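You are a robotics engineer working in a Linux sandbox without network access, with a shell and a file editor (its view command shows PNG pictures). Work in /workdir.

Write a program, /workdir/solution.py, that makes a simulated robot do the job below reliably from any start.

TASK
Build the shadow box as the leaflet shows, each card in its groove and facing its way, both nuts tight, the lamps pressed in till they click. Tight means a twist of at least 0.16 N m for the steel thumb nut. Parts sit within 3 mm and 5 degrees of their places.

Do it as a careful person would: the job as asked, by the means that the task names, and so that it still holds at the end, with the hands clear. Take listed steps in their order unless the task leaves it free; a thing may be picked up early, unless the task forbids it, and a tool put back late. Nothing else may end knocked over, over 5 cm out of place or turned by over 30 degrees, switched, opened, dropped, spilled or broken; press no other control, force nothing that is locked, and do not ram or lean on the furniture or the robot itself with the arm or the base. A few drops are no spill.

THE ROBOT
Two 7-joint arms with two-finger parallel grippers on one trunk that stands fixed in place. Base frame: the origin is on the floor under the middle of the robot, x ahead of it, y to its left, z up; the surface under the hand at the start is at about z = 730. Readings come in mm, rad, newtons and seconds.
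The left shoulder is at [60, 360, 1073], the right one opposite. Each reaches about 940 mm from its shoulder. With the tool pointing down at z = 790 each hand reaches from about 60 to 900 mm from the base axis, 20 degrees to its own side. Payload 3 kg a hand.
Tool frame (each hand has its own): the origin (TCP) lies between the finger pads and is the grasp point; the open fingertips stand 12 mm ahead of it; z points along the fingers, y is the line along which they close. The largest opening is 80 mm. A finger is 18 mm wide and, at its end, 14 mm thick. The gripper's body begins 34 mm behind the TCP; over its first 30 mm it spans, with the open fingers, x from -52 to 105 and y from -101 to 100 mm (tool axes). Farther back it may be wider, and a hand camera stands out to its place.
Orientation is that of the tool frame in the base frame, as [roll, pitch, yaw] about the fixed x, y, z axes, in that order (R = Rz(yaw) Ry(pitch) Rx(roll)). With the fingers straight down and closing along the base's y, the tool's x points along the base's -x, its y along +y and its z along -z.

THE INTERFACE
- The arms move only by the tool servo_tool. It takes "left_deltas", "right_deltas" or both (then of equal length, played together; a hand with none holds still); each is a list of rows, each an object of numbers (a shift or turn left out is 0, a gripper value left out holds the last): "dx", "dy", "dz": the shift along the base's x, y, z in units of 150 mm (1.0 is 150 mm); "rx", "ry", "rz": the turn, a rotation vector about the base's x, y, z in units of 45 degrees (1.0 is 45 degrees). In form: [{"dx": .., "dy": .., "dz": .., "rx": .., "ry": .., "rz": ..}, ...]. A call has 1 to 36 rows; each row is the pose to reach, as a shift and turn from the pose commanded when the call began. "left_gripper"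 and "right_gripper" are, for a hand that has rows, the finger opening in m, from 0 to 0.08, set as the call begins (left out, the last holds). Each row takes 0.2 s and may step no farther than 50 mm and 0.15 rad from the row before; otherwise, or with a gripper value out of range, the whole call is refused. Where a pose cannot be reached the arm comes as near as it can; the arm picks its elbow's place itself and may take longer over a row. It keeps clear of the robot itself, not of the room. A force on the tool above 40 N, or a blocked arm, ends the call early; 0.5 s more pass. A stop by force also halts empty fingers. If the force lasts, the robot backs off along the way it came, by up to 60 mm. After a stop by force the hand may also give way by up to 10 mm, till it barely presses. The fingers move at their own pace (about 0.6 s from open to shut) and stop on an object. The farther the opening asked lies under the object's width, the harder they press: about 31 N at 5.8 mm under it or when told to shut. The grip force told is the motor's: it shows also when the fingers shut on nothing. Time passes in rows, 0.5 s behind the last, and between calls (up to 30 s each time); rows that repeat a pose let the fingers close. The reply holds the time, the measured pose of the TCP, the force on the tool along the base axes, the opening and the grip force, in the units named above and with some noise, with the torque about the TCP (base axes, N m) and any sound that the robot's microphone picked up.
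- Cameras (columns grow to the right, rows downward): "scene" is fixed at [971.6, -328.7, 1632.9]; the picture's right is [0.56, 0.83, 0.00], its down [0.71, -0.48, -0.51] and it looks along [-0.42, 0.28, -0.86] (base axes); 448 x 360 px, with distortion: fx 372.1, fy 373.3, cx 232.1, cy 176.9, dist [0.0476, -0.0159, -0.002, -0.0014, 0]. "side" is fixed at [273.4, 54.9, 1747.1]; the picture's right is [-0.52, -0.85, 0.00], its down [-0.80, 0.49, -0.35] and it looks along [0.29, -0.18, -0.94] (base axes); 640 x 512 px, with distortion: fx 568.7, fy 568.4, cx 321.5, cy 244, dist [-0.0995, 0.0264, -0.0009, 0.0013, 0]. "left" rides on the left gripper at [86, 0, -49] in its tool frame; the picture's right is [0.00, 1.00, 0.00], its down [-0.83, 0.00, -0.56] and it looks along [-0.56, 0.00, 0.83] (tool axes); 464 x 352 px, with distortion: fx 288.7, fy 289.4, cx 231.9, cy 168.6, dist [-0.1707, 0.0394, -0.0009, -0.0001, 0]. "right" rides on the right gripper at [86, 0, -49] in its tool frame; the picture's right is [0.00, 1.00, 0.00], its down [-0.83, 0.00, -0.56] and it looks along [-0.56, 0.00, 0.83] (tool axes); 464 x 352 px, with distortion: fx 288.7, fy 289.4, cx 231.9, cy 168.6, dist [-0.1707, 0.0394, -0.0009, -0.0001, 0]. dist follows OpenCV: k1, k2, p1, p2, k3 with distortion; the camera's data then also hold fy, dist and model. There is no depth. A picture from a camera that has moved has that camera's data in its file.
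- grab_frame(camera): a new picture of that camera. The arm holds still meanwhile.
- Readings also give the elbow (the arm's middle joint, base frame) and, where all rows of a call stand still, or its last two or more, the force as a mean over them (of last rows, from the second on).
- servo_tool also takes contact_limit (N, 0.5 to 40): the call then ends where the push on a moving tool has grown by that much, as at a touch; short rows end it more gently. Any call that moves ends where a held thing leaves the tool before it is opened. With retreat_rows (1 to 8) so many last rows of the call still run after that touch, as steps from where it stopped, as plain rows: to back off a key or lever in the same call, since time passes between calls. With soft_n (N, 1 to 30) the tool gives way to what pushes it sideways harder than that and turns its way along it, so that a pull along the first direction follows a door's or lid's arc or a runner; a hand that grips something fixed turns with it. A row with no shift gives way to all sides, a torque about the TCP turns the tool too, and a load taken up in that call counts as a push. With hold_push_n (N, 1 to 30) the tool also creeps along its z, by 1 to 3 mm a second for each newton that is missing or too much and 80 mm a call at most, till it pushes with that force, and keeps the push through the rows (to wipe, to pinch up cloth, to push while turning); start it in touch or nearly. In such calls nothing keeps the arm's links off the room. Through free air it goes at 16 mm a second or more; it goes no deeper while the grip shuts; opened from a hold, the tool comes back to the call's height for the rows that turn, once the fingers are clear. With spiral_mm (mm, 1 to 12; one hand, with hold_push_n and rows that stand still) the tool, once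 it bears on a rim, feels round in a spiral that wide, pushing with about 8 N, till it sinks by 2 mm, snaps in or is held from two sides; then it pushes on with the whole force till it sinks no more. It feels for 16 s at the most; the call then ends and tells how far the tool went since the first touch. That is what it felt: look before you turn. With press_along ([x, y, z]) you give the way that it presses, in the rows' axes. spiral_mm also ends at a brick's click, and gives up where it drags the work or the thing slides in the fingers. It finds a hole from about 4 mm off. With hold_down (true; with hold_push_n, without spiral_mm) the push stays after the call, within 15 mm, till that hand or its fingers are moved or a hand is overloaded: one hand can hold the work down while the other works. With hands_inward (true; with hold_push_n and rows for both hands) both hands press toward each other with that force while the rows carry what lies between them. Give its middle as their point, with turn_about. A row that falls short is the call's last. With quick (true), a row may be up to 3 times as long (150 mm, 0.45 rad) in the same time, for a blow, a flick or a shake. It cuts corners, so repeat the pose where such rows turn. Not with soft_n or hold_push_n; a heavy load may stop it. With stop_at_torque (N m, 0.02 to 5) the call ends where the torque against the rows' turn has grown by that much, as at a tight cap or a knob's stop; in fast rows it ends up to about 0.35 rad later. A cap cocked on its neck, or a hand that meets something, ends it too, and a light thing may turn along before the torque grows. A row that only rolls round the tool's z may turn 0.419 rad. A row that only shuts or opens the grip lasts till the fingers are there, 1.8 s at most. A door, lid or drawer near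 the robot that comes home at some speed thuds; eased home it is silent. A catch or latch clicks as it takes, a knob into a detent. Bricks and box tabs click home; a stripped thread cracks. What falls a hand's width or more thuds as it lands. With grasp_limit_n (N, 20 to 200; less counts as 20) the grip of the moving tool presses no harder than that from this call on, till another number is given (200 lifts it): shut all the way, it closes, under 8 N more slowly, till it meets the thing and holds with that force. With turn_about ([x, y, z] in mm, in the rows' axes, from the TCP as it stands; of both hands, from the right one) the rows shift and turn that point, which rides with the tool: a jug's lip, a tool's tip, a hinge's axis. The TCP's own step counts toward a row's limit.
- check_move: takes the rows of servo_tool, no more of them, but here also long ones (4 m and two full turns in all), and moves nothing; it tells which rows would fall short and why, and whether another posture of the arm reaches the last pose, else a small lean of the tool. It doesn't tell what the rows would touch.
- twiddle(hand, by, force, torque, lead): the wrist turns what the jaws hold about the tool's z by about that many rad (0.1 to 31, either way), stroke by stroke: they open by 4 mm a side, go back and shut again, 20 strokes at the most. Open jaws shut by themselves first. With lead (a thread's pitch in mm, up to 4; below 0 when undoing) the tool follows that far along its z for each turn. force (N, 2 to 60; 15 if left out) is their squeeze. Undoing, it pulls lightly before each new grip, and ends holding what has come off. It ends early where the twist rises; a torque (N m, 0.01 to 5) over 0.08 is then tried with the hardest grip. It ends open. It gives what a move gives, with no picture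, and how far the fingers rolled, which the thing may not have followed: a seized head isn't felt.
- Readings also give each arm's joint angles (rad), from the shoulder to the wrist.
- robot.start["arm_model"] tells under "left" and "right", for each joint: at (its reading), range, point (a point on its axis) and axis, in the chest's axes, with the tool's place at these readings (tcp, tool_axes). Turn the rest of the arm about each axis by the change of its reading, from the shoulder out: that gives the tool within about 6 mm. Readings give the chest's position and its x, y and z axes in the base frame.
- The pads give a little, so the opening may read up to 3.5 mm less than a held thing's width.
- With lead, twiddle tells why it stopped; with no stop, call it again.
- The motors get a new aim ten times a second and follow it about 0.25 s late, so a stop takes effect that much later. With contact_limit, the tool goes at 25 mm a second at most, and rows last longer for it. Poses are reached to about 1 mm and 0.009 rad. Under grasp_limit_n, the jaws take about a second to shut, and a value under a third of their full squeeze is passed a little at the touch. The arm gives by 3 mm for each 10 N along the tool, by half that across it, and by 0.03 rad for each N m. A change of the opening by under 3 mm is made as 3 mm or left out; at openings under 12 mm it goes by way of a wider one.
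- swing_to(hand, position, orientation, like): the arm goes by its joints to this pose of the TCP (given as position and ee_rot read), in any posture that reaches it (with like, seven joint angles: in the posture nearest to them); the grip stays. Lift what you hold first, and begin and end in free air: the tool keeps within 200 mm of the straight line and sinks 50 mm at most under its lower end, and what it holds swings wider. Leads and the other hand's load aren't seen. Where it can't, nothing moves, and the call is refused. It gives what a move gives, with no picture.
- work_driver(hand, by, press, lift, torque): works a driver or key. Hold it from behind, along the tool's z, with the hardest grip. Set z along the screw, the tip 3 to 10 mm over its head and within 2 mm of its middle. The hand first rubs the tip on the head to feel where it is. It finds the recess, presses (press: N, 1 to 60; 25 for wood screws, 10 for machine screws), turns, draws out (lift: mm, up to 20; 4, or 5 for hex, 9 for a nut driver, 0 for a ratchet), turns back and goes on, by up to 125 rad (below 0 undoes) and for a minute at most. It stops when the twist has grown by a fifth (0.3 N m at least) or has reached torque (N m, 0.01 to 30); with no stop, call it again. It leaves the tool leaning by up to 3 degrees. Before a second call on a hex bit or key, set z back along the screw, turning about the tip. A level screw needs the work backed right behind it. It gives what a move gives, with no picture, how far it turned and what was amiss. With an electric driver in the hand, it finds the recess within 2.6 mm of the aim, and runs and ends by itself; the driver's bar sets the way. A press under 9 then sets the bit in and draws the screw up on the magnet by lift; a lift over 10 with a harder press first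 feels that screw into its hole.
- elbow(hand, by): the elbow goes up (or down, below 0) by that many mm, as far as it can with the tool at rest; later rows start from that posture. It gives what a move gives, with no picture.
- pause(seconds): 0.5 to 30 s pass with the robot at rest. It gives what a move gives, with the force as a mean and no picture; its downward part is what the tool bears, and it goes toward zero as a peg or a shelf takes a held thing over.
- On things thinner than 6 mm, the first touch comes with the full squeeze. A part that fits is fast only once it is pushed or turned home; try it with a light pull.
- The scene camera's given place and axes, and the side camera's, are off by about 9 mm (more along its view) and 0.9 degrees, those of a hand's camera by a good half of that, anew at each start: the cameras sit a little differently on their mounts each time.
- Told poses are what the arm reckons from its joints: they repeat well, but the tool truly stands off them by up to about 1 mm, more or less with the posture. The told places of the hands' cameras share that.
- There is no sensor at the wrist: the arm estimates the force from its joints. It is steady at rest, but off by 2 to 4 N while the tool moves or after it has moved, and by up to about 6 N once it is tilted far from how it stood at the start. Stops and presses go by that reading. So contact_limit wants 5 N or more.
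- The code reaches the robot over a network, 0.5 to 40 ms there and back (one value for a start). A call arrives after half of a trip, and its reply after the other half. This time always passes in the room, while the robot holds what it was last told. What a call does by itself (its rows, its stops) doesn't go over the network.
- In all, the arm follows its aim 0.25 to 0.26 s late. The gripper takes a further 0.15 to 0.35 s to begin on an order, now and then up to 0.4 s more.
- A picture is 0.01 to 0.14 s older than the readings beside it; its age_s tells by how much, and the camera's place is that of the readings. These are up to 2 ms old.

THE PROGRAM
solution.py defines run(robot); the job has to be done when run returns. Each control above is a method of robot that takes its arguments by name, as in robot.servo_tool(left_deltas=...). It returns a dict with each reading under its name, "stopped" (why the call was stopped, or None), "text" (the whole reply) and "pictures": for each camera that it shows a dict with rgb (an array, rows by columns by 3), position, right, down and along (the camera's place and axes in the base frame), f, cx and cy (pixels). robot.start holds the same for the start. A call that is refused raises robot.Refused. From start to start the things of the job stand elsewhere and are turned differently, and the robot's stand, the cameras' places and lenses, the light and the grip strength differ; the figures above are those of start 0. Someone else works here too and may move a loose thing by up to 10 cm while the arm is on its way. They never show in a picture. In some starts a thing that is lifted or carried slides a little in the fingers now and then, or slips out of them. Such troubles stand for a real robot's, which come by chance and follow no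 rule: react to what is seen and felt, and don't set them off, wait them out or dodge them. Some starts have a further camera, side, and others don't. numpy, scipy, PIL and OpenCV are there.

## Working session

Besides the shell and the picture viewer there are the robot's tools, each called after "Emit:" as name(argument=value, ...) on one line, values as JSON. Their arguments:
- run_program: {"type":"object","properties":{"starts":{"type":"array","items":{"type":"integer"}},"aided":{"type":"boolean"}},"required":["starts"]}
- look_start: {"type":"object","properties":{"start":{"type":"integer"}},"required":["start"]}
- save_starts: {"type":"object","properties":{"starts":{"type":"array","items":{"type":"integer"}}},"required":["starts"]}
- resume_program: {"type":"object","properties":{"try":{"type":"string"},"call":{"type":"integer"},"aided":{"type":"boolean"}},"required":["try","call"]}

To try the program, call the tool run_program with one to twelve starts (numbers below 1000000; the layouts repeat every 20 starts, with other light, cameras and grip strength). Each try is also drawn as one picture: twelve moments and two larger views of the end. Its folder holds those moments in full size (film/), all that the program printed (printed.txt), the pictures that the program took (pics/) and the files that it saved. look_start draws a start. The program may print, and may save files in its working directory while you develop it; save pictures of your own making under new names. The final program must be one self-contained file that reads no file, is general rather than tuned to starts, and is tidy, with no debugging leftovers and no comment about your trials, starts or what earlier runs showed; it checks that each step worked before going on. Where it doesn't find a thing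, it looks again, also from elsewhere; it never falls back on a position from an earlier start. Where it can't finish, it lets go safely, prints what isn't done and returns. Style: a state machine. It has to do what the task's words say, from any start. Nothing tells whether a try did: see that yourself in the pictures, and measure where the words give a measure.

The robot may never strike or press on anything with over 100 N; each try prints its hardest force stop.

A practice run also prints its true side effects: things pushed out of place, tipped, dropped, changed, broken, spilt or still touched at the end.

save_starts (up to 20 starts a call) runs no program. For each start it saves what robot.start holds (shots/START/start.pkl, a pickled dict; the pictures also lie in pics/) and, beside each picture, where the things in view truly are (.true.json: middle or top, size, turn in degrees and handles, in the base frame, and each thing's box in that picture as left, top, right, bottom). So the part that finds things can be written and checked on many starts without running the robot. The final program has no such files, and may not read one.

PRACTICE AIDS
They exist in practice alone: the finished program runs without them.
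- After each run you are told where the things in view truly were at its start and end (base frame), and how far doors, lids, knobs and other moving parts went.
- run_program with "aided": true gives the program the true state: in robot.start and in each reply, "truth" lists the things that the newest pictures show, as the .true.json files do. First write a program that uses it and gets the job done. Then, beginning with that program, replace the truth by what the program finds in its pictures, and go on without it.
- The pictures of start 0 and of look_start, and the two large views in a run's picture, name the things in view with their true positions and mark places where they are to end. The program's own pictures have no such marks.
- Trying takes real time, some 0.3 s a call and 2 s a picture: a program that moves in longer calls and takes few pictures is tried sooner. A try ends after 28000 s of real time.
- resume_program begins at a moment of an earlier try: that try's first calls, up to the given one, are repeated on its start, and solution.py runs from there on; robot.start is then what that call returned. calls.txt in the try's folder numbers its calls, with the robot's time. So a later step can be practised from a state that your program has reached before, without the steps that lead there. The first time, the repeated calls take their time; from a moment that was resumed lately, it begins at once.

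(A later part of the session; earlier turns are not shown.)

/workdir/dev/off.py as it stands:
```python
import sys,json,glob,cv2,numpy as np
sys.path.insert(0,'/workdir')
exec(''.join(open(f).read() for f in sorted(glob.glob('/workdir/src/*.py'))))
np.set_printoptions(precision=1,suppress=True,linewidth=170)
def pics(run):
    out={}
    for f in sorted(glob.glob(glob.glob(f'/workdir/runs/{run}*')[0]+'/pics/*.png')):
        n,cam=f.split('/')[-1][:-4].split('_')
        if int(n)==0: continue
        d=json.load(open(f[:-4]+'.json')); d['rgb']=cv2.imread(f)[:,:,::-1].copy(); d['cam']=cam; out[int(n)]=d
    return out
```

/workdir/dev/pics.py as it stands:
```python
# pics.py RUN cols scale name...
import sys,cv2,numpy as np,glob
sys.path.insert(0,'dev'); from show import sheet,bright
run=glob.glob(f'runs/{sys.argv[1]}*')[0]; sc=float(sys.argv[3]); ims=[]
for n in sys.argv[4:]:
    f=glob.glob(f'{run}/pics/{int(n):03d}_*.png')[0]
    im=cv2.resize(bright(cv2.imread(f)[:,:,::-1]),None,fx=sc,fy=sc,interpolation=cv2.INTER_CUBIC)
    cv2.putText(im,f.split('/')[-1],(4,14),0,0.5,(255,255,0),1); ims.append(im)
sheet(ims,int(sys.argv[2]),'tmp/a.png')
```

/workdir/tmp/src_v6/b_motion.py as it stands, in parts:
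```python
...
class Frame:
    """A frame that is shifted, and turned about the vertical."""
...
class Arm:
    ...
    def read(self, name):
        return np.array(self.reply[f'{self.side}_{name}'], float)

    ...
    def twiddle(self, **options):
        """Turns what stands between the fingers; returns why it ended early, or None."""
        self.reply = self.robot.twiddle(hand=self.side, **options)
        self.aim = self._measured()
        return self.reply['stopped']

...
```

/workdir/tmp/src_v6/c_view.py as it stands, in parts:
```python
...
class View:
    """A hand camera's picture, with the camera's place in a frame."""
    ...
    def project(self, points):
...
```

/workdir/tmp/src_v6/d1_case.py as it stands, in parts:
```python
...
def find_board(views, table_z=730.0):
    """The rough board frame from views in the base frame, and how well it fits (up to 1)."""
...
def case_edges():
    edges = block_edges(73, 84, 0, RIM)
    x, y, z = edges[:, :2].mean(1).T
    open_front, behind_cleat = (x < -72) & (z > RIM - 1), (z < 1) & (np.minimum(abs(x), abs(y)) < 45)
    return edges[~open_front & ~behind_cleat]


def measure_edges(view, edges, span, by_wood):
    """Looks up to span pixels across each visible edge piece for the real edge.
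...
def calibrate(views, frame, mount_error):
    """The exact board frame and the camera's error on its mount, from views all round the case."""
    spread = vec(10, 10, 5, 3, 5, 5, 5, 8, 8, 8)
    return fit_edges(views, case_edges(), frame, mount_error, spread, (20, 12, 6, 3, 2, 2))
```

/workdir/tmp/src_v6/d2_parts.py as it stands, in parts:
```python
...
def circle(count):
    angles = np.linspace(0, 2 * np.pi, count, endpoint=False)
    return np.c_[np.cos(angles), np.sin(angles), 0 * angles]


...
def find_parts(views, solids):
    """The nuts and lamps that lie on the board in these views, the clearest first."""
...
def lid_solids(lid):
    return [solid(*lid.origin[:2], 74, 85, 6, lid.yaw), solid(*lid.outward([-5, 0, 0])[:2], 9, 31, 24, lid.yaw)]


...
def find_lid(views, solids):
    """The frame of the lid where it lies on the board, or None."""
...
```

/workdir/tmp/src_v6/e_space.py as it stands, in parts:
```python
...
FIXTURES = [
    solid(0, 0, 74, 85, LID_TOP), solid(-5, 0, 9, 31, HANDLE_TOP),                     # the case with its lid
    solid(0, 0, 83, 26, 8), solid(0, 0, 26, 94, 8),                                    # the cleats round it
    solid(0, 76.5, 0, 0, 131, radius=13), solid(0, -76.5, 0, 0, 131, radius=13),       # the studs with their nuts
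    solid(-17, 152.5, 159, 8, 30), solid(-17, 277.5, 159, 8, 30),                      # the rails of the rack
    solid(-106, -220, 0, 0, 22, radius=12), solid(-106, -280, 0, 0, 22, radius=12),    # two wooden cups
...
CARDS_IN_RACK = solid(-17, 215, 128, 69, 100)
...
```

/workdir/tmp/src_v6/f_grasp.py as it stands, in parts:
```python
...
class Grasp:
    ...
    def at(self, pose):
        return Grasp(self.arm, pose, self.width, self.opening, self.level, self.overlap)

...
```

View /workdir/runs/031_start270/film.png

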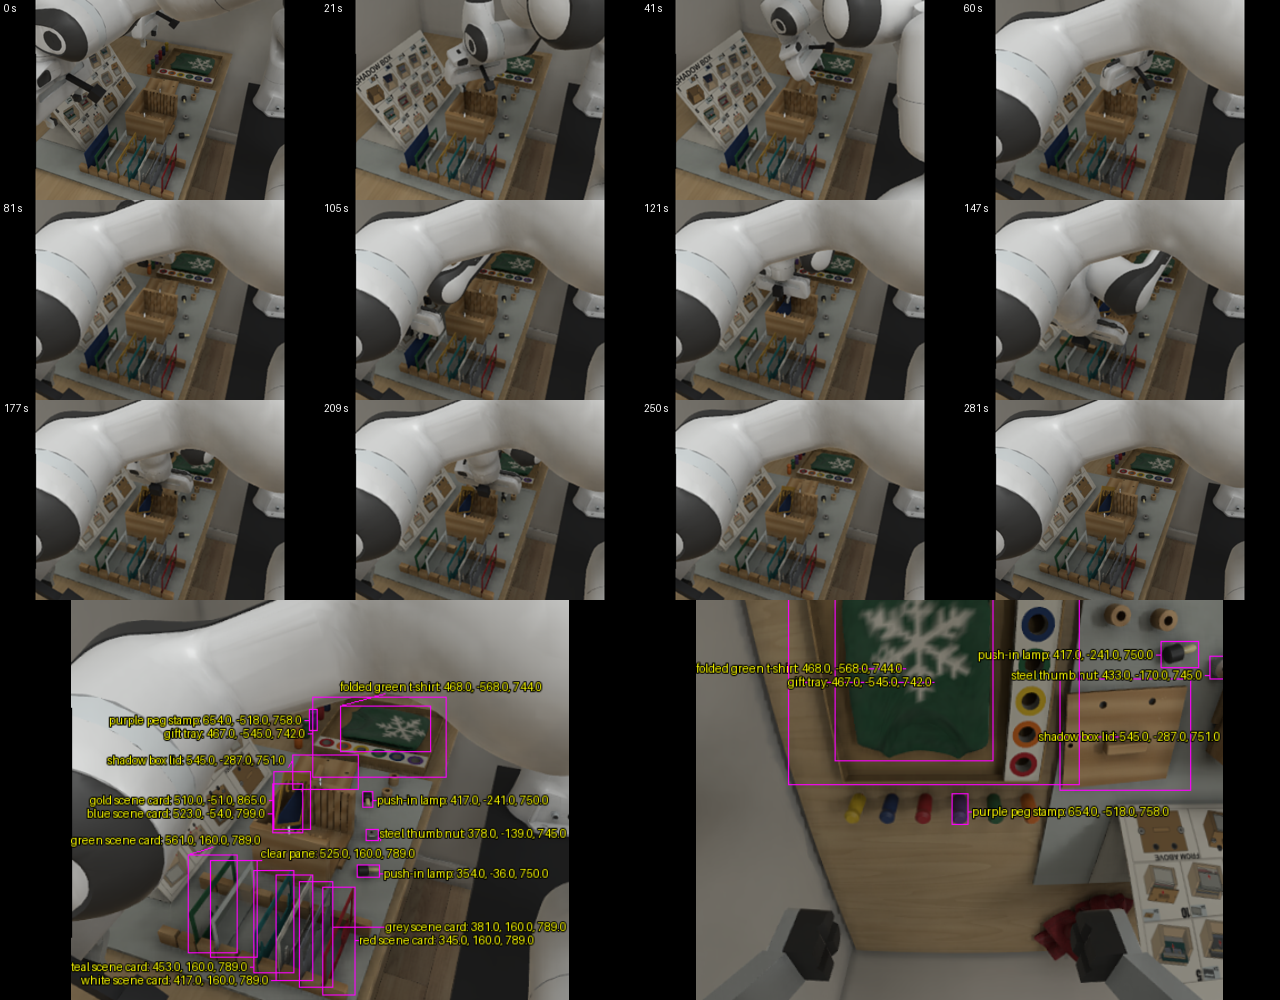

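```bash
cd /workdir; for d in runs/031_start26[057] runs/031_start270 runs/030_*; do stat -c "%n %y %z" $d $d/printed.txt | cut -c1-120; done; n=$(grep -n "^292 t488" runs/029_*/states.txt | cut -d: -f1); sed -n "$((n-14)),$((n+16))p" runs/029_*/states.txt | cut -c1-210
cat > solution.py <<'E'
import numpy as np,time
def run(robot):
    def show(o,tag):
        print(tag,{k:v for k,v in o.items() if k not in('pictures','truth','text','arm_model') and not k.startswith(('left','chest')) and 'joint' not in k and 'elbow' not in k})
    def nut():
        o=robot.grab_frame(camera='right'); print('   ',[(t['centre'],t['tilt'],t['yaw']) for t in o['truth'] if 'nut' in t['name'] and t['centre'][2]>800])
    show(robot.start,'start'); nut()
    show(robot.twiddle(hand='right',by=3,force=15,torque=.3,lead=1),'15'); nut()
    show(robot.servo_tool(right_deltas=[{}]*5,right_gripper=0.0),'shut'); nut()
    show(robot.servo_tool(right_deltas=[{}]*4,right_gripper=0.036),'open')
    show(robot.twiddle(hand='right',by=3,force=30,torque=.3,lead=1),'30'); nut()
    show(robot.twiddle(hand='right',by=3,force=50,torque=.3,lead=1),'50'); nut()
    show(robot.servo_tool(right_deltas=[{}]*5,right_gripper=0.0),'shut')
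    for k in range(4): show(robot.servo_tool(right_deltas=[{'rz':-.05},{'rz':-.1},{'rz':-.1},{'rz':-.1}]),'turn')
    nut()
E
```

```text
runs/031_start260 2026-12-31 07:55:39.042259414 +0000 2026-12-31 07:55:39.042259414 +0000
runs/031_start260/printed.txt 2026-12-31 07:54:50.978396606 +0000 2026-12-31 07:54:50.978396606 +0000
runs/031_start265 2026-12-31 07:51:33.998250458 +0000 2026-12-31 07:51:33.998250458 +0000
runs/031_start265/printed.txt 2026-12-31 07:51:05.026249399 +0000 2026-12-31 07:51:05.026249399 +0000
runs/031_start267 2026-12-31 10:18:56.210573634 +0000 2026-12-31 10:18:56.210573634 +0000
runs/031_start267/printed.txt 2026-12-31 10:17:42.196371311 +0000 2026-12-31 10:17:42.196371311 +0000
runs/031_start270 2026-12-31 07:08:47.700419990 +0000 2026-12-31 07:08:47.700419990 +0000
runs/031_start270/printed.txt 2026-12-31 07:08:31.518813074 +0000 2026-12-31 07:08:31.518813074 +0000
runs/030_start408 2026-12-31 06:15:31.362039838 +0000 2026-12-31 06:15:31.362039838 +0000
runs/030_start408/printed.txt 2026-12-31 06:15:08.170038991 +0000 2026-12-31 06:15:08.170038991 +0000
   > parts 1 [('nut', 62.4, -214.7, 0, 0.99)]
   > take right [  62.4 -214.7   14.    60.     0.     0. ] w 25 o 37 room 37.7
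      282 servo r t454.9 [550.8, -270.5, 923.9] w37.1 F[-1.5, 1.8, 0.8]  
      283 servo r t456.7 [550.8, -268.1, 783.0] w37.1 F[0.3, 1.0, 2.1]  
      284 servo r t458.4 [550.6, -268.0, 753.5] w37.1 F[-0.6, 1.2, 1.7]  
      285 servo r t459.9 [550.7, -268.1, 753.4] w24.1 F[-0.4, 1.2, 1.6]  
      286 servo r t461.0 [550.2, -267.9, 783.7] w24.1 F[-0.6, 1.4, 0.0]  
      287 servo r t462.5 [550.5, -268.1, 924.3] w24.1 F[-0.4, 1.4, 0.5]  
287 t462 real908 start_nut ['right nut']
      288 servo r t464.6 [488.2, -128.2, 892.4] w24.1 F[-0.1, 1.1, 0.4]  
      289 servo r t466.8 [488.4, -128.6, 880.2] w24.1 F[-1.3, 1.2, 1.3]  stopped in row 9 (right hand): the force on the tool changed by as much as was asked; the commanded pose now lies on the row's line, as f
      290 servo r t484.1 [485.6, -129.2, 876.6] w23.5 F[10.5, -6.3, 10.6]  
      291 servo r t486.8 [486.7, -129.0, 876.3] w37.4 F[0.2, 1.1, 0.1]  
      292 servo r t487.5 [482.9, -125.6, 872.1] w37.4 F[-0.2, 1.9, 1.3]  
292 t488 real1021 tighten_nut ['right nut']
      293 servo r t488.2 [483.1, -125.7, 873.2] w37.4 F[-0.3, 1.5, 0.2]  
      294 twidd r t556.2 [486.6, -131.2, 869.8] w37.7 F[-0.7, 0.8, 0.9]  
      295 servo r t556.9 [486.4, -131.1, 873.5] w37.7 F[-0.5, -0.7, 0.4]  
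      296 twidd r t620.9 [486.7, -132.2, 871.5] w35.7 F[-0.4, 1.8, 0.6]  
      297 servo r t621.6 [486.7, -132.1, 872.6] w35.7 F[0.1, 2.0, 0.3]  
      298 twidd r t657.1 [486.5, -132.0, 872.2] w36.2 F[-0.1, 1.0, 1.1]  the twist at the wrist rose to the torque asked for
      299 servo r t658.1 [486.8, -132.4, 925.2] w36.2 F[-0.4, 1.3, 0.6]  
      300 servo r t660.0 [488.1, -128.6, 903.4] w0.0 F[-0.4, 1.5, 1.0]  
      301 servo r t663.4 [488.2, -128.8, 881.3] w0.0 F[-0.6, 1.9, 0.8]  stopped in row 14 (right hand): the force on the tool changed by as much as was asked; the commanded pose now lies on the row's line, as f
      302 servo r t664.5 [488.2, -128.8, 881.3] w0.0 F[-0.3, 2.1, 0.4]  stopped in row 3 (right hand): the force on the tool changed by as much as was asked; the commanded pose now lies on the row's line, as fa
   > top (0, -76.5) 130.0 130.02
302 t664 real1656 read_sockets ['left nut']
      303 servo r t666.7 [569.0, -21.4, 937.3] w79.5 F[-0.9, 1.0, 1.0]  
304 t667 real1660 take_part ['left nut']
      305 servo r t670.3 [354.6, -252.6, 851.4] w79.5 F[-1.8, 0.5, 2.6]  
   > parts 1 [('nut', -162.6, -230.4, 0, 0.99), ('lamp', -116.0, -238.8, -114, 0.75), ('nut', -125.6, -103.0, 0, 0.52), ('lamp', -122.0, -129.2, 82, 0.51)]
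```

Emit:
resume_program(try="runs/031_start267", call=271, aided=true)

```text
start 267: the program ran to its end; ended at 703 s after 16 calls; force stops 0; side effects: sb nut is still touched; picture: runs/032_start267/film.png
truly, at the start (base frame, mm): clear pane middle [575.0, 210.0, 789.0], turned -90.0 degrees; white scene card middle [467.0, 210.0, 789.0], turned -90.0 degrees; red scene card middle [395.0, 210.0, 789.0], turned -90.0 degrees; green scene card middle [611.0, 210.0, 789.0], turned -90.0 degrees; teal scene card middle [503.0, 210.0, 789.0], turned -90.0 degrees; grey scene card middle [431.0, 210.0, 789.0], turned -90.0 degrees; gold scene card middle [539.0, 210.0, 789.0], turned -90.0 degrees; blue scene card middle [647.0, 210.0, 789.0], turned -90.0 degrees; shadow box lid middle [598.0, -220.0, 751.0], turned -90.0 degrees; steel thumb nut middle [420.0, 25.0, 745.0], turned 174.0 degrees; push-in lamp middle [425.0, -193.0, 750.0], turned -106.0 degrees; steel thumb nut middle [387.0, -257.0, 745.0], turned 58.0 degrees; push-in lamp middle [384.0, -206.0, 750.0], turned -113.0 degrees; shadow box case middle [538.0, -5.0, 803.0], turned -90.0 degrees; shadow box project board middle [627.0, -5.0, 749.0], turned -90.0 degrees; shadow box leaflet middle [806.0, -5.0, 872.0], turned -90.0 degrees
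truly, at the end (base frame, mm): clear pane middle [475.0, -6.0, 799.0], turned -90.0 degrees; white scene card middle [489.0, -5.0, 799.0], turned -90.0 degrees; red scene card middle [503.0, -5.0, 799.0], turned -90.0 degrees; green scene card middle [517.0, -6.0, 799.0], turned -90.0 degrees; teal scene card middle [531.0, -5.0, 799.0], turned -90.0 degrees; grey scene card middle [545.0, -5.0, 799.0], turned -90.0 degrees; gold scene card middle [559.0, -5.0, 799.0], turned -90.0 degrees; blue scene card middle [573.0, -6.0, 799.0], turned -90.0 degrees; shadow box lid middle [538.0, -5.0, 862.0], turned -90.0 degrees; steel thumb nut middle [537.0, -82.0, 863.0], turned 55.0 degrees; push-in lamp middle [425.0, -193.0, 750.0], turned -20.0 degrees; steel thumb nut middle [387.0, -257.0, 745.0], turned 58.0 degrees; push-in lamp middle [384.0, -206.0, 750.0], turned -29.0 degrees; shadow box case middle [538.0, -5.0, 803.0], turned -90.0 degrees; shadow box project board middle [627.0, -5.0, 749.0], turned -90.0 degrees; shadow box leaflet middle [806.0, -5.0, 872.0], turned -90.0 degrees
en {'stopped': None, 'clock': 649.1, 'right_position': [538.1, -81.2, 873.8], 'right_ee_rot': [-3.136, -0.021, 1.422], 'right_contact_force': [-0.8, -0.4, -1.1], 'right_mean force': [-0.86, -0.38, -1.1], 'right_torque': [0.1, -0.04, 0.06], 'right_width': 36.4, 'right_grip_force': 0.0}
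30 {'stopped': None, 'clock': 671.9, 'right_position': [537.4, -81.9, 873.6], 'right_ee_rot': [-3.138, -0.015, 1.556], 'right_contact_force': [-4.2, 0.6, 0.0], 'right_mean force': [-3.56, 0.66, -0.4], 'right_torque': [-0.08, -0.54, 0.07], 'right_width': 35.4, 'right_grip_force': 0.0, 'fingers rolled': 3.002, 'strokes': 3}
    [([537.0, -81.0, 862.0], 180, -114.0)]
50 {'stopped': None, 'clock': 696.2, 'right_position': [537.3, -81.8, 873.3], 'right_ee_rot': [-3.14, -0.016, 1.691], 'right_contact_force': [-0.6, 1.7, -2.9], 'right_mean force': [-0.93, 1.65, -2.55], 'right_torque': [-0.07, -0.08, 0.03], 'right_width': 35.4, 'right_grip_force': 0.0, 'fingers rolled': 3.002, 'strokes': 3}
    [([538.0, -82.0, 862.0], 180, 73.0)]
shut {'stopped': None, 'clock': 698.2, 'right_position': [537.4, -81.8, 873.3], 'right_ee_rot': [-3.14, -0.016, 1.691], 'right_contact_force': [-0.8, 1.3, -2.5], 'right_mean force': [-0.68, 1.36, -2.59], 'right_torque': [-0.04, -0.1, 0.03], 'right_width': 22.4, 'right_grip_force': 28.4}
turn {'stopped': None, 'clock': 699.5, 'right_position': [537.4, -81.9, 873.3], 'right_ee_rot': [-3.138, -0.016, 1.618], 'right_contact_force': [-2.2, 0.5, -0.7], 'right_mean force': [-2.37, 0.92, -0.57], 'right_torque': [0.1, -0.25, 0.05], 'right_width': 22.4, 'right_grip_force': 28.2}
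turn {'stopped': None, 'clock': 700.8, 'right_position': [537.5, -81.9, 873.3], 'right_ee_rot': [-3.138, -0.016, 1.538], 'right_contact_force': [-1.7, 0.3, 0.2], 'right_mean force': [-1.78, 0.56, 0.15], 'right_torque': [0.07, -0.14, 0.03], 'right_width': 22.4, 'right_grip_force': 28.0}
turn {'stopped': None, 'clock': 702.1, 'right_position': [537.5, -81.8, 873.3], 'right_ee_rot': [-3.138, -0.016, 1.456], 'right_contact_force': [-2.3, 1.8, -0.4], 'right_mean force': [-2.3, 1.6, -0.22], 'right_torque': [-0.09, -0.21, 0.07], 'right_width': 22.4, 'right_grip_force': 27.1}
turn {'stopped': None, 'clock': 703.5, 'right_position': [537.6, -81.9, 873.3], 'right_ee_rot': [-3.138, -0.015, 1.379], 'right_contact_force': [-2.7, -0.6, 0.2], 'right_mean force': [-2.68, -0.5, -0.02], 'right_torque': [0.21, -0.35, 0.05], 'right_width': 22.4, 'right_grip_force': 27.6}
    [([537.0, -82.0, 863.0], 180, 55.0)]
```

```bash
cd /workdir; python3 dev/pics.py 031_start270 3 1 94 96 98 109 111 113
```

```text
Traceback (most recent call last):
  File "/workdir/dev/pics.py", line 6, in <module>
    f=glob.glob(f'{run}/pics/{int(n):03d}_*.png')[0]
      ~~~~~~~~~~~~~~~~~~~~~~~~~~~~~~~~~~~~~~~~~~~^^^
IndexError: list index out of range
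```

```bash
cd /workdir; head -c 1500 runs/032_start267/printed.txt; ls runs/031_start270/pics | sed -n 28,48p | tr '\n' ' '; ls runs/031_start267/pics | tail -12 | tr '\n' ' '; ls runs/032_start267/pics; python3 dev/pics.py 031_start265 4 0.85 157 159 161 172 174 176 178 283 285 287 373 377; cp tmp/a.png tmp/b.png
```

```text
start {'stopped': None, 'clock': 622.5, 'right_position': [537.6, -82.7, 874.2], 'right_ee_rot': [-3.136, -0.024, 1.284], 'right_contact_force': [-2.1, 0.3, -0.2], 'right_mean force': [-2.33, 0.52, -0.62], 'right_torque': [0.03, -0.29, -0.04], 'right_width': 35.5, 'right_grip_force': 0.0, 'fingers rolled': 15.708, 'strokes': 6}
    [([537.0, -82.0, 862.0], 180, -128.0)]
15 {'stopped': None, 'clock': 645.4, 'right_position': [538.1, -81.2, 873.8], 'right_ee_rot': [-3.136, -0.021, 1.422], 'right_contact_force': [-0.9, -0.4, -1.1], 'right_mean force': [-0.9, -0.34, -1.09], 'right_torque': [0.09, -0.04, 0.06], 'right_width': 35.5, 'right_grip_force': 0.1, 'fingers rolled': 3.002, 'strokes': 3}
    [([538.0, -82.0, 862.0], 180, 59.0)]
shut {'stopped': None, 'clock': 647.4, 'right_position': [538.1, -81.2, 873.8], 'right_ee_rot': [-3.136, -0.021, 1.422], 'right_contact_force': [-0.8, -0.4, -1.1], 'right_mean force': [-0.82, -0.36, -1.03], 'right_torque': [0.09, -0.05, 0.06], 'right_width': 22.3, 'right_grip_force': 27.8}
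    [([538.0, -82.0, 862.0], 180, 59.0)]
open {'stopped': None, 'clock': 649.1, 'right_position': [538.1, -81.2, 873.8], 'right_ee_rot': [-3.136, -0.021, 1.422], 'right_contact_force': [-0.8, -0.4, -1.1], 'right_mean force': [-0.86, -0.38, -1.1], 'right_torque': [0.1, -0.04, 0.06], 'right_width': 36.4, 'right_grip_force': 0.0}
30 {'stopped': None, 'clock': 671.9, 'right_position': [537.4, -81.9, 873.6], 'right_ee_rot': [-3.138, -0.015, 1.556], 'right_contact_force'027_left.png 030_left.json 030_left.png 032_left.json 032_left.png 035_left.json 035_left.png 037_left.json 037_left.png 040_left.json 040_left.png 042_left.json 042_left.png 047_right.json 047_right.png 050_right.json 050_right.png 052_right.json 052_right.png 054_right.json 054_right.png 288_right.json 288_right.png 290_right.json 290_right.png 292_right.json 292_right.png 294_right.json 294_right.png 296_right.json 296_right.png 298_right.json 298_right.png 316_right.json
316_right.png
318_right.json
318_right.png
320_right.json
320_right.png
324_right.json
324_right.png
326_right.json
326_right.png
332_right.json
332_right.png
```

View /workdir/tmp/b.png

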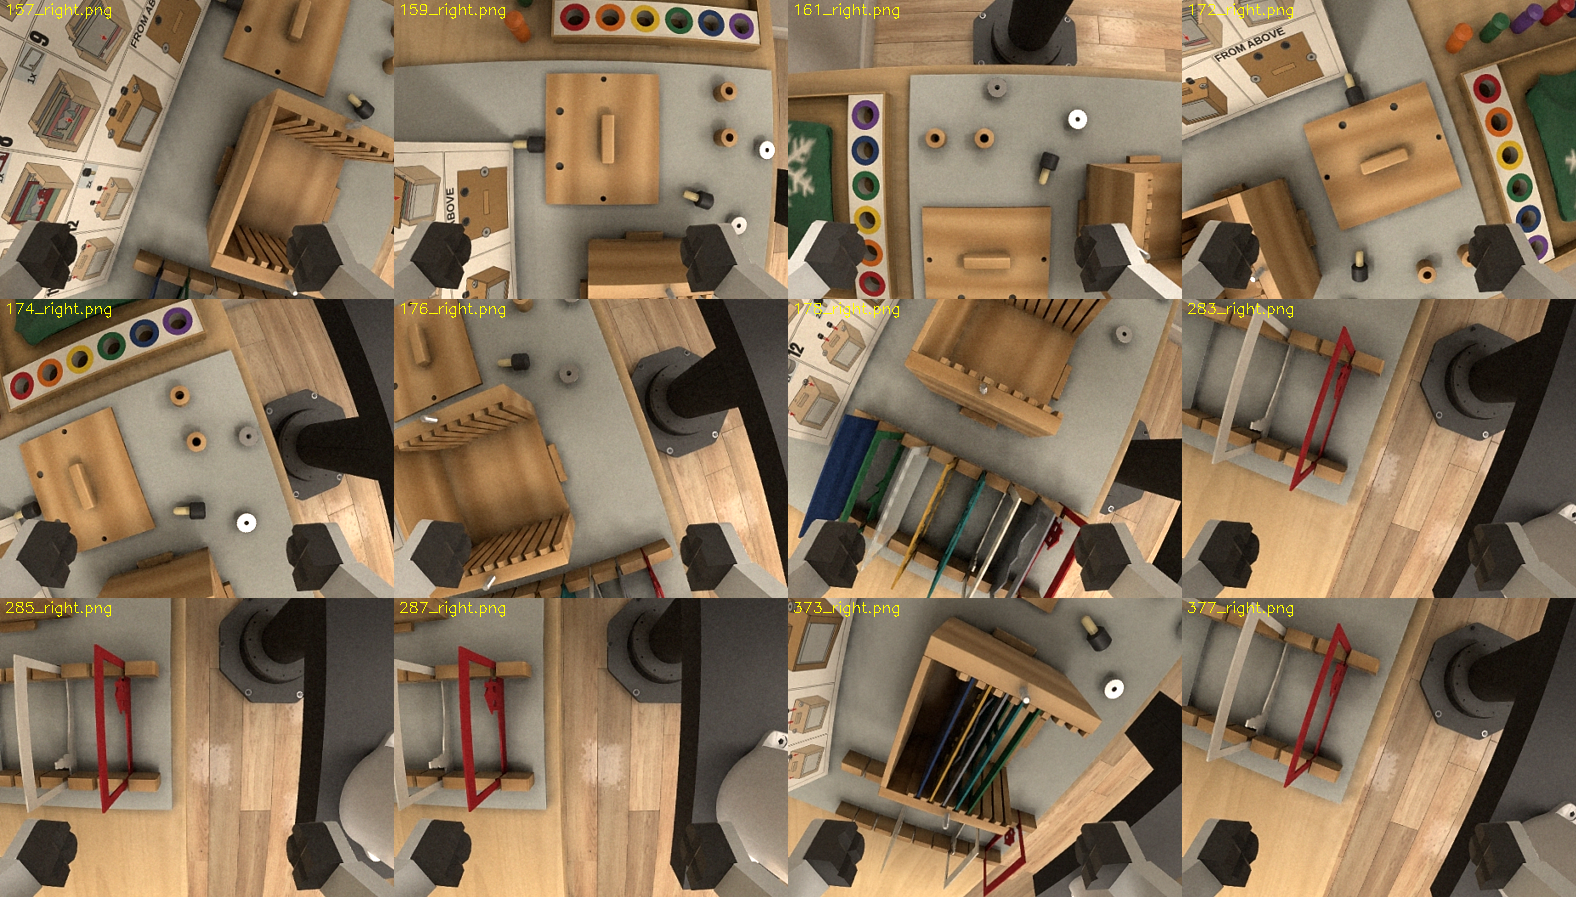

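```bash
cd /workdir; cat src/d1_case.py; cat > tmp/v7.py <<'E'
exec(open('/workdir/dev/off.py').read())
import pickle
P=pics('031_start265')
V=[View(P[n],80) for n in sorted(P) if 47<=n<=73 and P[n]['cam']=='right']
rough,s=find_board(V); fr,err,sh=calibrate(V,rough,np.zeros(6)); print(len(V),fr.origin,fr.yaw,err,sh)
pickle.dump((fr.origin,fr.yaw,err),open('/workdir/tmp/c265.pkl','wb'))
S=FIXTURES+[CARDS_IN_RACK]
for a,b in((76,85),(76,110),(157,166),(157,189)):
    V=[View(P[n],80,fr,err) for n in sorted(P) if a<=n<=b]
    lid=find_lid(V,S); print(a,len(V),lid and (lid.origin,lid.yaw),[(p.kind,p.at[:2],round(p.yaw),round(float(p.score),2)) for p in find_parts(V,S+(lid_solids(lid) if lid else []))])
E
python3 tmp/v7.py
```

```text
# ---------------------------------------------------------------- finding the case

RIM, LID_TOP, STUD_TOP, NUT_TOP, HANDLE_TOP, LAMP_TOP = 111.0, 117.0, 129.0, 130.0, 135.0, 137.0

# What shows round the case at two heights: a weight (wood is above zero, the grey board below) and spans of x and y.
WOOD_PATCHES = {0: [(1.0, -70, 70, -80, 80), (-1.0, -186, -90, -310, 130), (-0.3, -90, -25, -315, -95),
                    (0.5, -215, -197, -310, 130), (0.3, -186, 100, -345, -325)],
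                108: [(1.0, -70, 70, -80, 80), (-0.5, 78, 100, -80, 80), (-0.3, -70, 70, 88, 104),
                      (-0.3, -70, 70, -104, -88)]}


def wood_map(view):
    """A picture that is 1 on wood and -1 on grey or white."""
    warm = warmth(cv2.GaussianBlur(view.rgb, (0, 0), 1.0))
    levels = np.clip(warm[view.free > 0] * 500 + 64, 0, 255).astype(np.uint8)
    middle = (cv2.threshold(levels, 0, 1, cv2.THRESH_OTSU)[0] - 64) / 500
    return np.clip((warm - middle) / 0.04, -1, 1).astype(np.float32) * view.free


def mean_wood(views, points):
    pixels = [view.project(points) for view in views]
    seen = sum(View.pick(view.free, p) for view, p in zip(views, pixels))
    return sum(View.pick(wood_map(view), p) for view, p in zip(views, pixels)) / np.maximum(seen, 1)


def find_board(views, table_z=730.0):
    """The rough board frame from views in the base frame, and how well it fits (up to 1)."""
    board_z, cell = table_z + 9, 4.0
    xs, ys = np.arange(100, 1000, cell), np.arange(-640, 640, cell)
    maps = {z: mean_wood(views, plane(xs, ys, board_z + z)) for z in WOOD_PATCHES}
    reach = np.arange(-380, 381, cell)
    best = (-1.0, None)
    for yaw in range(-44, 45, 2):
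        x, y, _ = np.moveaxis(Frame(yaw=yaw).inward(plane(reach, reach, 0)), -1, 0)
        score = 0
        for z, patches in WOOD_PATCHES.items():
            masks = [(weight, (x > x0) & (x < x1) & (y > y0) & (y < y1)) for weight, x0, x1, y0, y1 in patches]
            score = score + cv2.filter2D(maps[z], -1, sum(weight * mask / mask.sum() for weight, mask in masks),
                                         borderType=cv2.BORDER_CONSTANT)
        score /= sum(abs(patch[0]) for patches in WOOD_PATCHES.values() for patch in patches)
        i, j = np.unravel_index(score.argmax(), score.shape)
        if score[i, j] > best[0]:
            best = (score[i, j], Frame(xs[i], ys[j], board_z, yaw))
    return best[1], best[0]


def block_edges(half_x, half_y, bottom, top, piece=24.0):
    """Short pieces of a block's edges: their two ends, and the normals of the two faces that meet there."""
    middle, half = vec(0, 0, (top + bottom) / 2), vec(half_x, half_y, (top - bottom) / 2)
    pieces = []
    for along in range(3):
        first, second = np.delete(np.eye(3), along, 0)
        cuts = np.linspace(3 - half[along], half[along] - 3, int(2 * half[along] / piece) + 1)
        for a, b, (t0, t1) in itertools.product((first, -first), (second, -second), zip(cuts, cuts[1:])):
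            base = middle + (a + b) * half
            pieces.append([base + t0 * np.eye(3)[along], base + t1 * np.eye(3)[along], a, b])
    return np.array(pieces)


def case_edges():
    edges = block_edges(73, 84, 0, RIM)
    x, y, z = edges[:, :2].mean(1).T
    open_front, behind_cleat = (x < -72) & (z > RIM - 1), (z < 1) & (np.minimum(abs(x), abs(y)) < 45)
    return edges[~open_front & ~behind_cleat]


def measure_edges(view, edges, span, by_wood):
    """Looks up to span pixels across each visible edge piece for the real edge.

    Returns the pieces' middles, their normals in the picture and where along these the edge lies.
    """
    middles = edges[:, :2].mean(1)
    toward = view.position - middles
    facing = np.einsum('nkj,nj->nk', edges[:, 2:], toward) / np.linalg.norm(toward, axis=1)[:, None]
    outline = (facing.max(1) > 0) & (facing.min(1) < 0)
    keep = (outline if by_wood else facing.max(1) > 0) & (np.abs(facing).min(1) > 0.06)
    edges, middles = edges[keep], middles[keep]
    along = view.project(edges[:, :1] + np.linspace(0, 1, 9)[:, None] * (edges[:, 1:2] - edges[:, :1]))
    normals = (along[:, -1] - along[:, 0])[:, ::-1] * vec(1, -1)
    length = np.linalg.norm(normals, axis=1)
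    outward = view.project(middles + edges[:, 2:].sum(1)) - along[:, 4]
    normals *= (np.sign((normals * outward).sum(1)) / np.maximum(length, 1e-6))[:, None]
    offsets = np.arange(-span - 2, span + 2.1, 0.5)
    rgb, free = view.colours(along[:, :, None] + offsets[:, None] * normals[:, None, None])
    profile = rgb.mean(1)
    if by_wood:
        strength = -ndimage.gaussian_filter1d(warmth(profile), 2, 1, order=1) / 0.004
    else:
        slope = ndimage.gaussian_filter1d(profile, 1.5, 1, order=1)
        strength = np.linalg.norm(slope, axis=-1) / (0.02 * profile.mean((1, 2))[:, None] + 0.3)
    rows, peak = np.arange(len(edges)), strength[:, 4:-4].argmax(1) + 4
    before, top, after = (strength[rows, peak + k] for k in (-1, 0, 1))
    good = (top > 1) & (top >= np.maximum(before, after)) & free.all((1, 2)) & (length > 6)
    offset = offsets[peak] + 0.25 * (before - after) / np.minimum(before - 2 * top + after, -1e-6)
    return middles[good], normals[good], ((normals * along[:, 4]).sum(1) + offset)[good]


def fit_edges(views, edges, frame, mount_error, spread, spans):
    """Moves a frame, and the camera on its mount, till the edges lie on those in the pictures.

    spread: how far x, y, z, yaw and the six mount errors may be off. Returns the frame, the mount
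    error and the share of the measured edge pieces that agree.
    """
    def settle(values):
        change = values * spread
        found, error = frame.moved(*change[:4]), mount_error + change[4:]
        for view in views:
            view.place(found, error)
        return found, error

    def misses(values):
        settle(values)
        return np.concatenate([(view.project(points) * normals).sum(1) - seen
                               for view, (points, normals, seen) in zip(views, marks)])

    values = np.zeros(10)
    for span in spans:
        settle(values)
        marks = [measure_edges(view, edges, span, by_wood=span > 4) for view in views]
        values = least_squares(lambda v: np.r_[misses(v), 0.3 * v], values, loss='cauchy', f_scale=span / 5).x
    agreeing = np.abs(misses(values)) < 1
    return *settle(values), agreeing.sum() / max(len(agreeing), 8 * len(views))


def calibrate(views, frame, mount_error):
    """The exact board frame and the camera's error on its mount, from views all round the case."""
    spread = vec(10, 10, 5, 3, 5, 5, 5, 8, 8, 8)
    return fit_edges(views, case_edges(), frame, mount_error, spread, (20, 12, 6, 3, 2, 2))
11 [546.   32.1 742.6] -0.03144077058721351 [  5.    3.8 -16.1  -4.7   9.8   0.3] 0.8909090909090909
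76 5 None [('nut', array([  47.6, -122.2]), 0, 0.99), ('nut', array([  47. , -285.4]), 0, 0.94), ('nut', array([-185.8, -190.7]), 0, 0.88), ('lamp', array([126.5, -40.8]), 28, 0.74), ('nut', array([-141.1,  -96.8]), 0, 0.73), ('lamp', array([ -84.5, -117.8]), -18, 0.71)]
76 15 None [('nut', array([  48.1, -123.3]), 0, 0.98), ('nut', array([-186.3, -191. ]), 0, 0.89), ('nut', array([  47. , -286.3]), 0, 0.83), ('lamp', array([125.8, -40.8]), 28, 0.71), ('lamp', array([ -84.5, -117.8]), -18, 0.71), ('nut', array([-142.2,  -97.8]), 0, 0.71), ('nut', array([ 106.2, -164.8]), 0, 0.5)]
157 5 None [('nut', array([  44.4, -123. ]), 0, 0.99), ('nut', array([  44.3, -286.6]), 0, 0.92), ('nut', array([-184.1, -188.3]), 0, 0.84), ('lamp', array([ -83. , -116.5]), -18, 0.71), ('lamp', array([ 136.2, -197. ]), 0, 0.7), ('nut', array([-140.2,  -94.8]), 0, 0.64)]
157 15 None [('nut', array([  44.5, -123. ]), 0, 0.99), ('nut', array([  44.1, -287.3]), 0, 0.9), ('nut', array([-185.4, -188.3]), 0, 0.84), ('nut', array([-139.2,  -94.8]), 0, 0.73), ('lamp', array([ -83. , -116.5]), -18, 0.71), ('lamp', array([ 136.8, -195. ]), 0, 0.7), ('nut', array([ 104.3, -162.9]), 0, 0.65)]
```

```bash
cd /workdir; cat > tmp/v8.py <<'E'
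exec(open('/workdir/dev/off.py').read())
P=pics('031_start265')
N=[n for n in sorted(P) if 47<=n<=73 and P[n]['cam']=='right']
V=[View(P[n],80) for n in N]
for n,v in zip(N,V): print(n,v.told_position,np.round(v.told_axes[:,2],2).tolist())
rough,s=find_board(V); print('rough',rough.origin,rough.yaw,s)
for r in (rough,Frame(538,45,739,0)):
    fr,err,sh=calibrate(V,r,np.zeros(6)); print(fr.origin,fr.yaw,err,sh,[len(measure_edges(v,case_edges(),2,False)[0]) for v in V])
    if r is rough:
        ims=[]
        for v in V[:8]:
            im=np.ascontiguousarray(np.clip(v.rgb*1.4,0,255).astype(np.uint8))
            for e in case_edges(): cv2.circle(im,tuple(np.round(v.project(e[:2].mean(0))).astype(int).tolist()),1,(0,255,255),-1)
            ims.append(im)
        cv2.imwrite('tmp/a.png',cv2.resize(np.vstack([np.hstack(ims[:4]),np.hstack(ims[4:])]),None,fx=.8,fy=.8)[...,::-1])
VL=[View(P[n],80) for n in sorted(P) if 10<=n<=36]
rough,s=find_board(VL); fr,err,sh=calibrate(VL,rough,np.zeros(6)); print('left',len(VL),rough.origin,fr.origin,fr.yaw,err,sh)
E
python3 tmp/v8.py
```

```text
47 [ 507.1   91.9 1056.5] [0.12, -0.22, -0.97]
50 [ 393.2  110.5 1004.1] [0.61, -0.28, -0.74]
52 [ 498.6   37.6 1061.9] [0.15, 0.03, -0.99]
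55 [ 430.2  -60.6 1011. ] [0.45, 0.44, -0.78]
57 [ 527.1   -5.2 1058.2] [0.04, 0.2, -0.98]
59 [ 591.7  -76.8 1022.7] [-0.23, 0.51, -0.83]
62 [ 586.2   13.7 1056.2] [-0.21, 0.12, -0.97]
65 [ 682.7   54.9 1011.5] [-0.63, -0.06, -0.78]
68 [ 657.2   41.3 1069.9] [0.0, 0.0, -1.0]
70 [ 574.8  -87.5 1069.3] [0.0, -0.0, -1.0]
73 [ 404.    14.6 1070.1] [0.0, -0.01, -1.0]
rough [540.  32. 739.] -2 0.60140425
[546.   32.1 742.6] -0.03144077058721351 [  5.    3.8 -16.1  -4.7   9.8   0.3] 0.8909090909090909 [17, 15, 14, 13, 16, 21, 18, 21, 17, 5, 7]
[536.   42.7 738.8] -0.07779561411999714 [ 5.8  3.4 14.4 -1.6  4.6  0.2] 0.9 [15, 24, 11, 18, 15, 24, 16, 30, 26, 14, 7]
left 11 [540.  44. 739.] [536.8  44.2 738.9] -0.06860520651604982 [ 2.4  0.5 -3.7 -0.2  7.5  4.7] 0.9663461538461539
```

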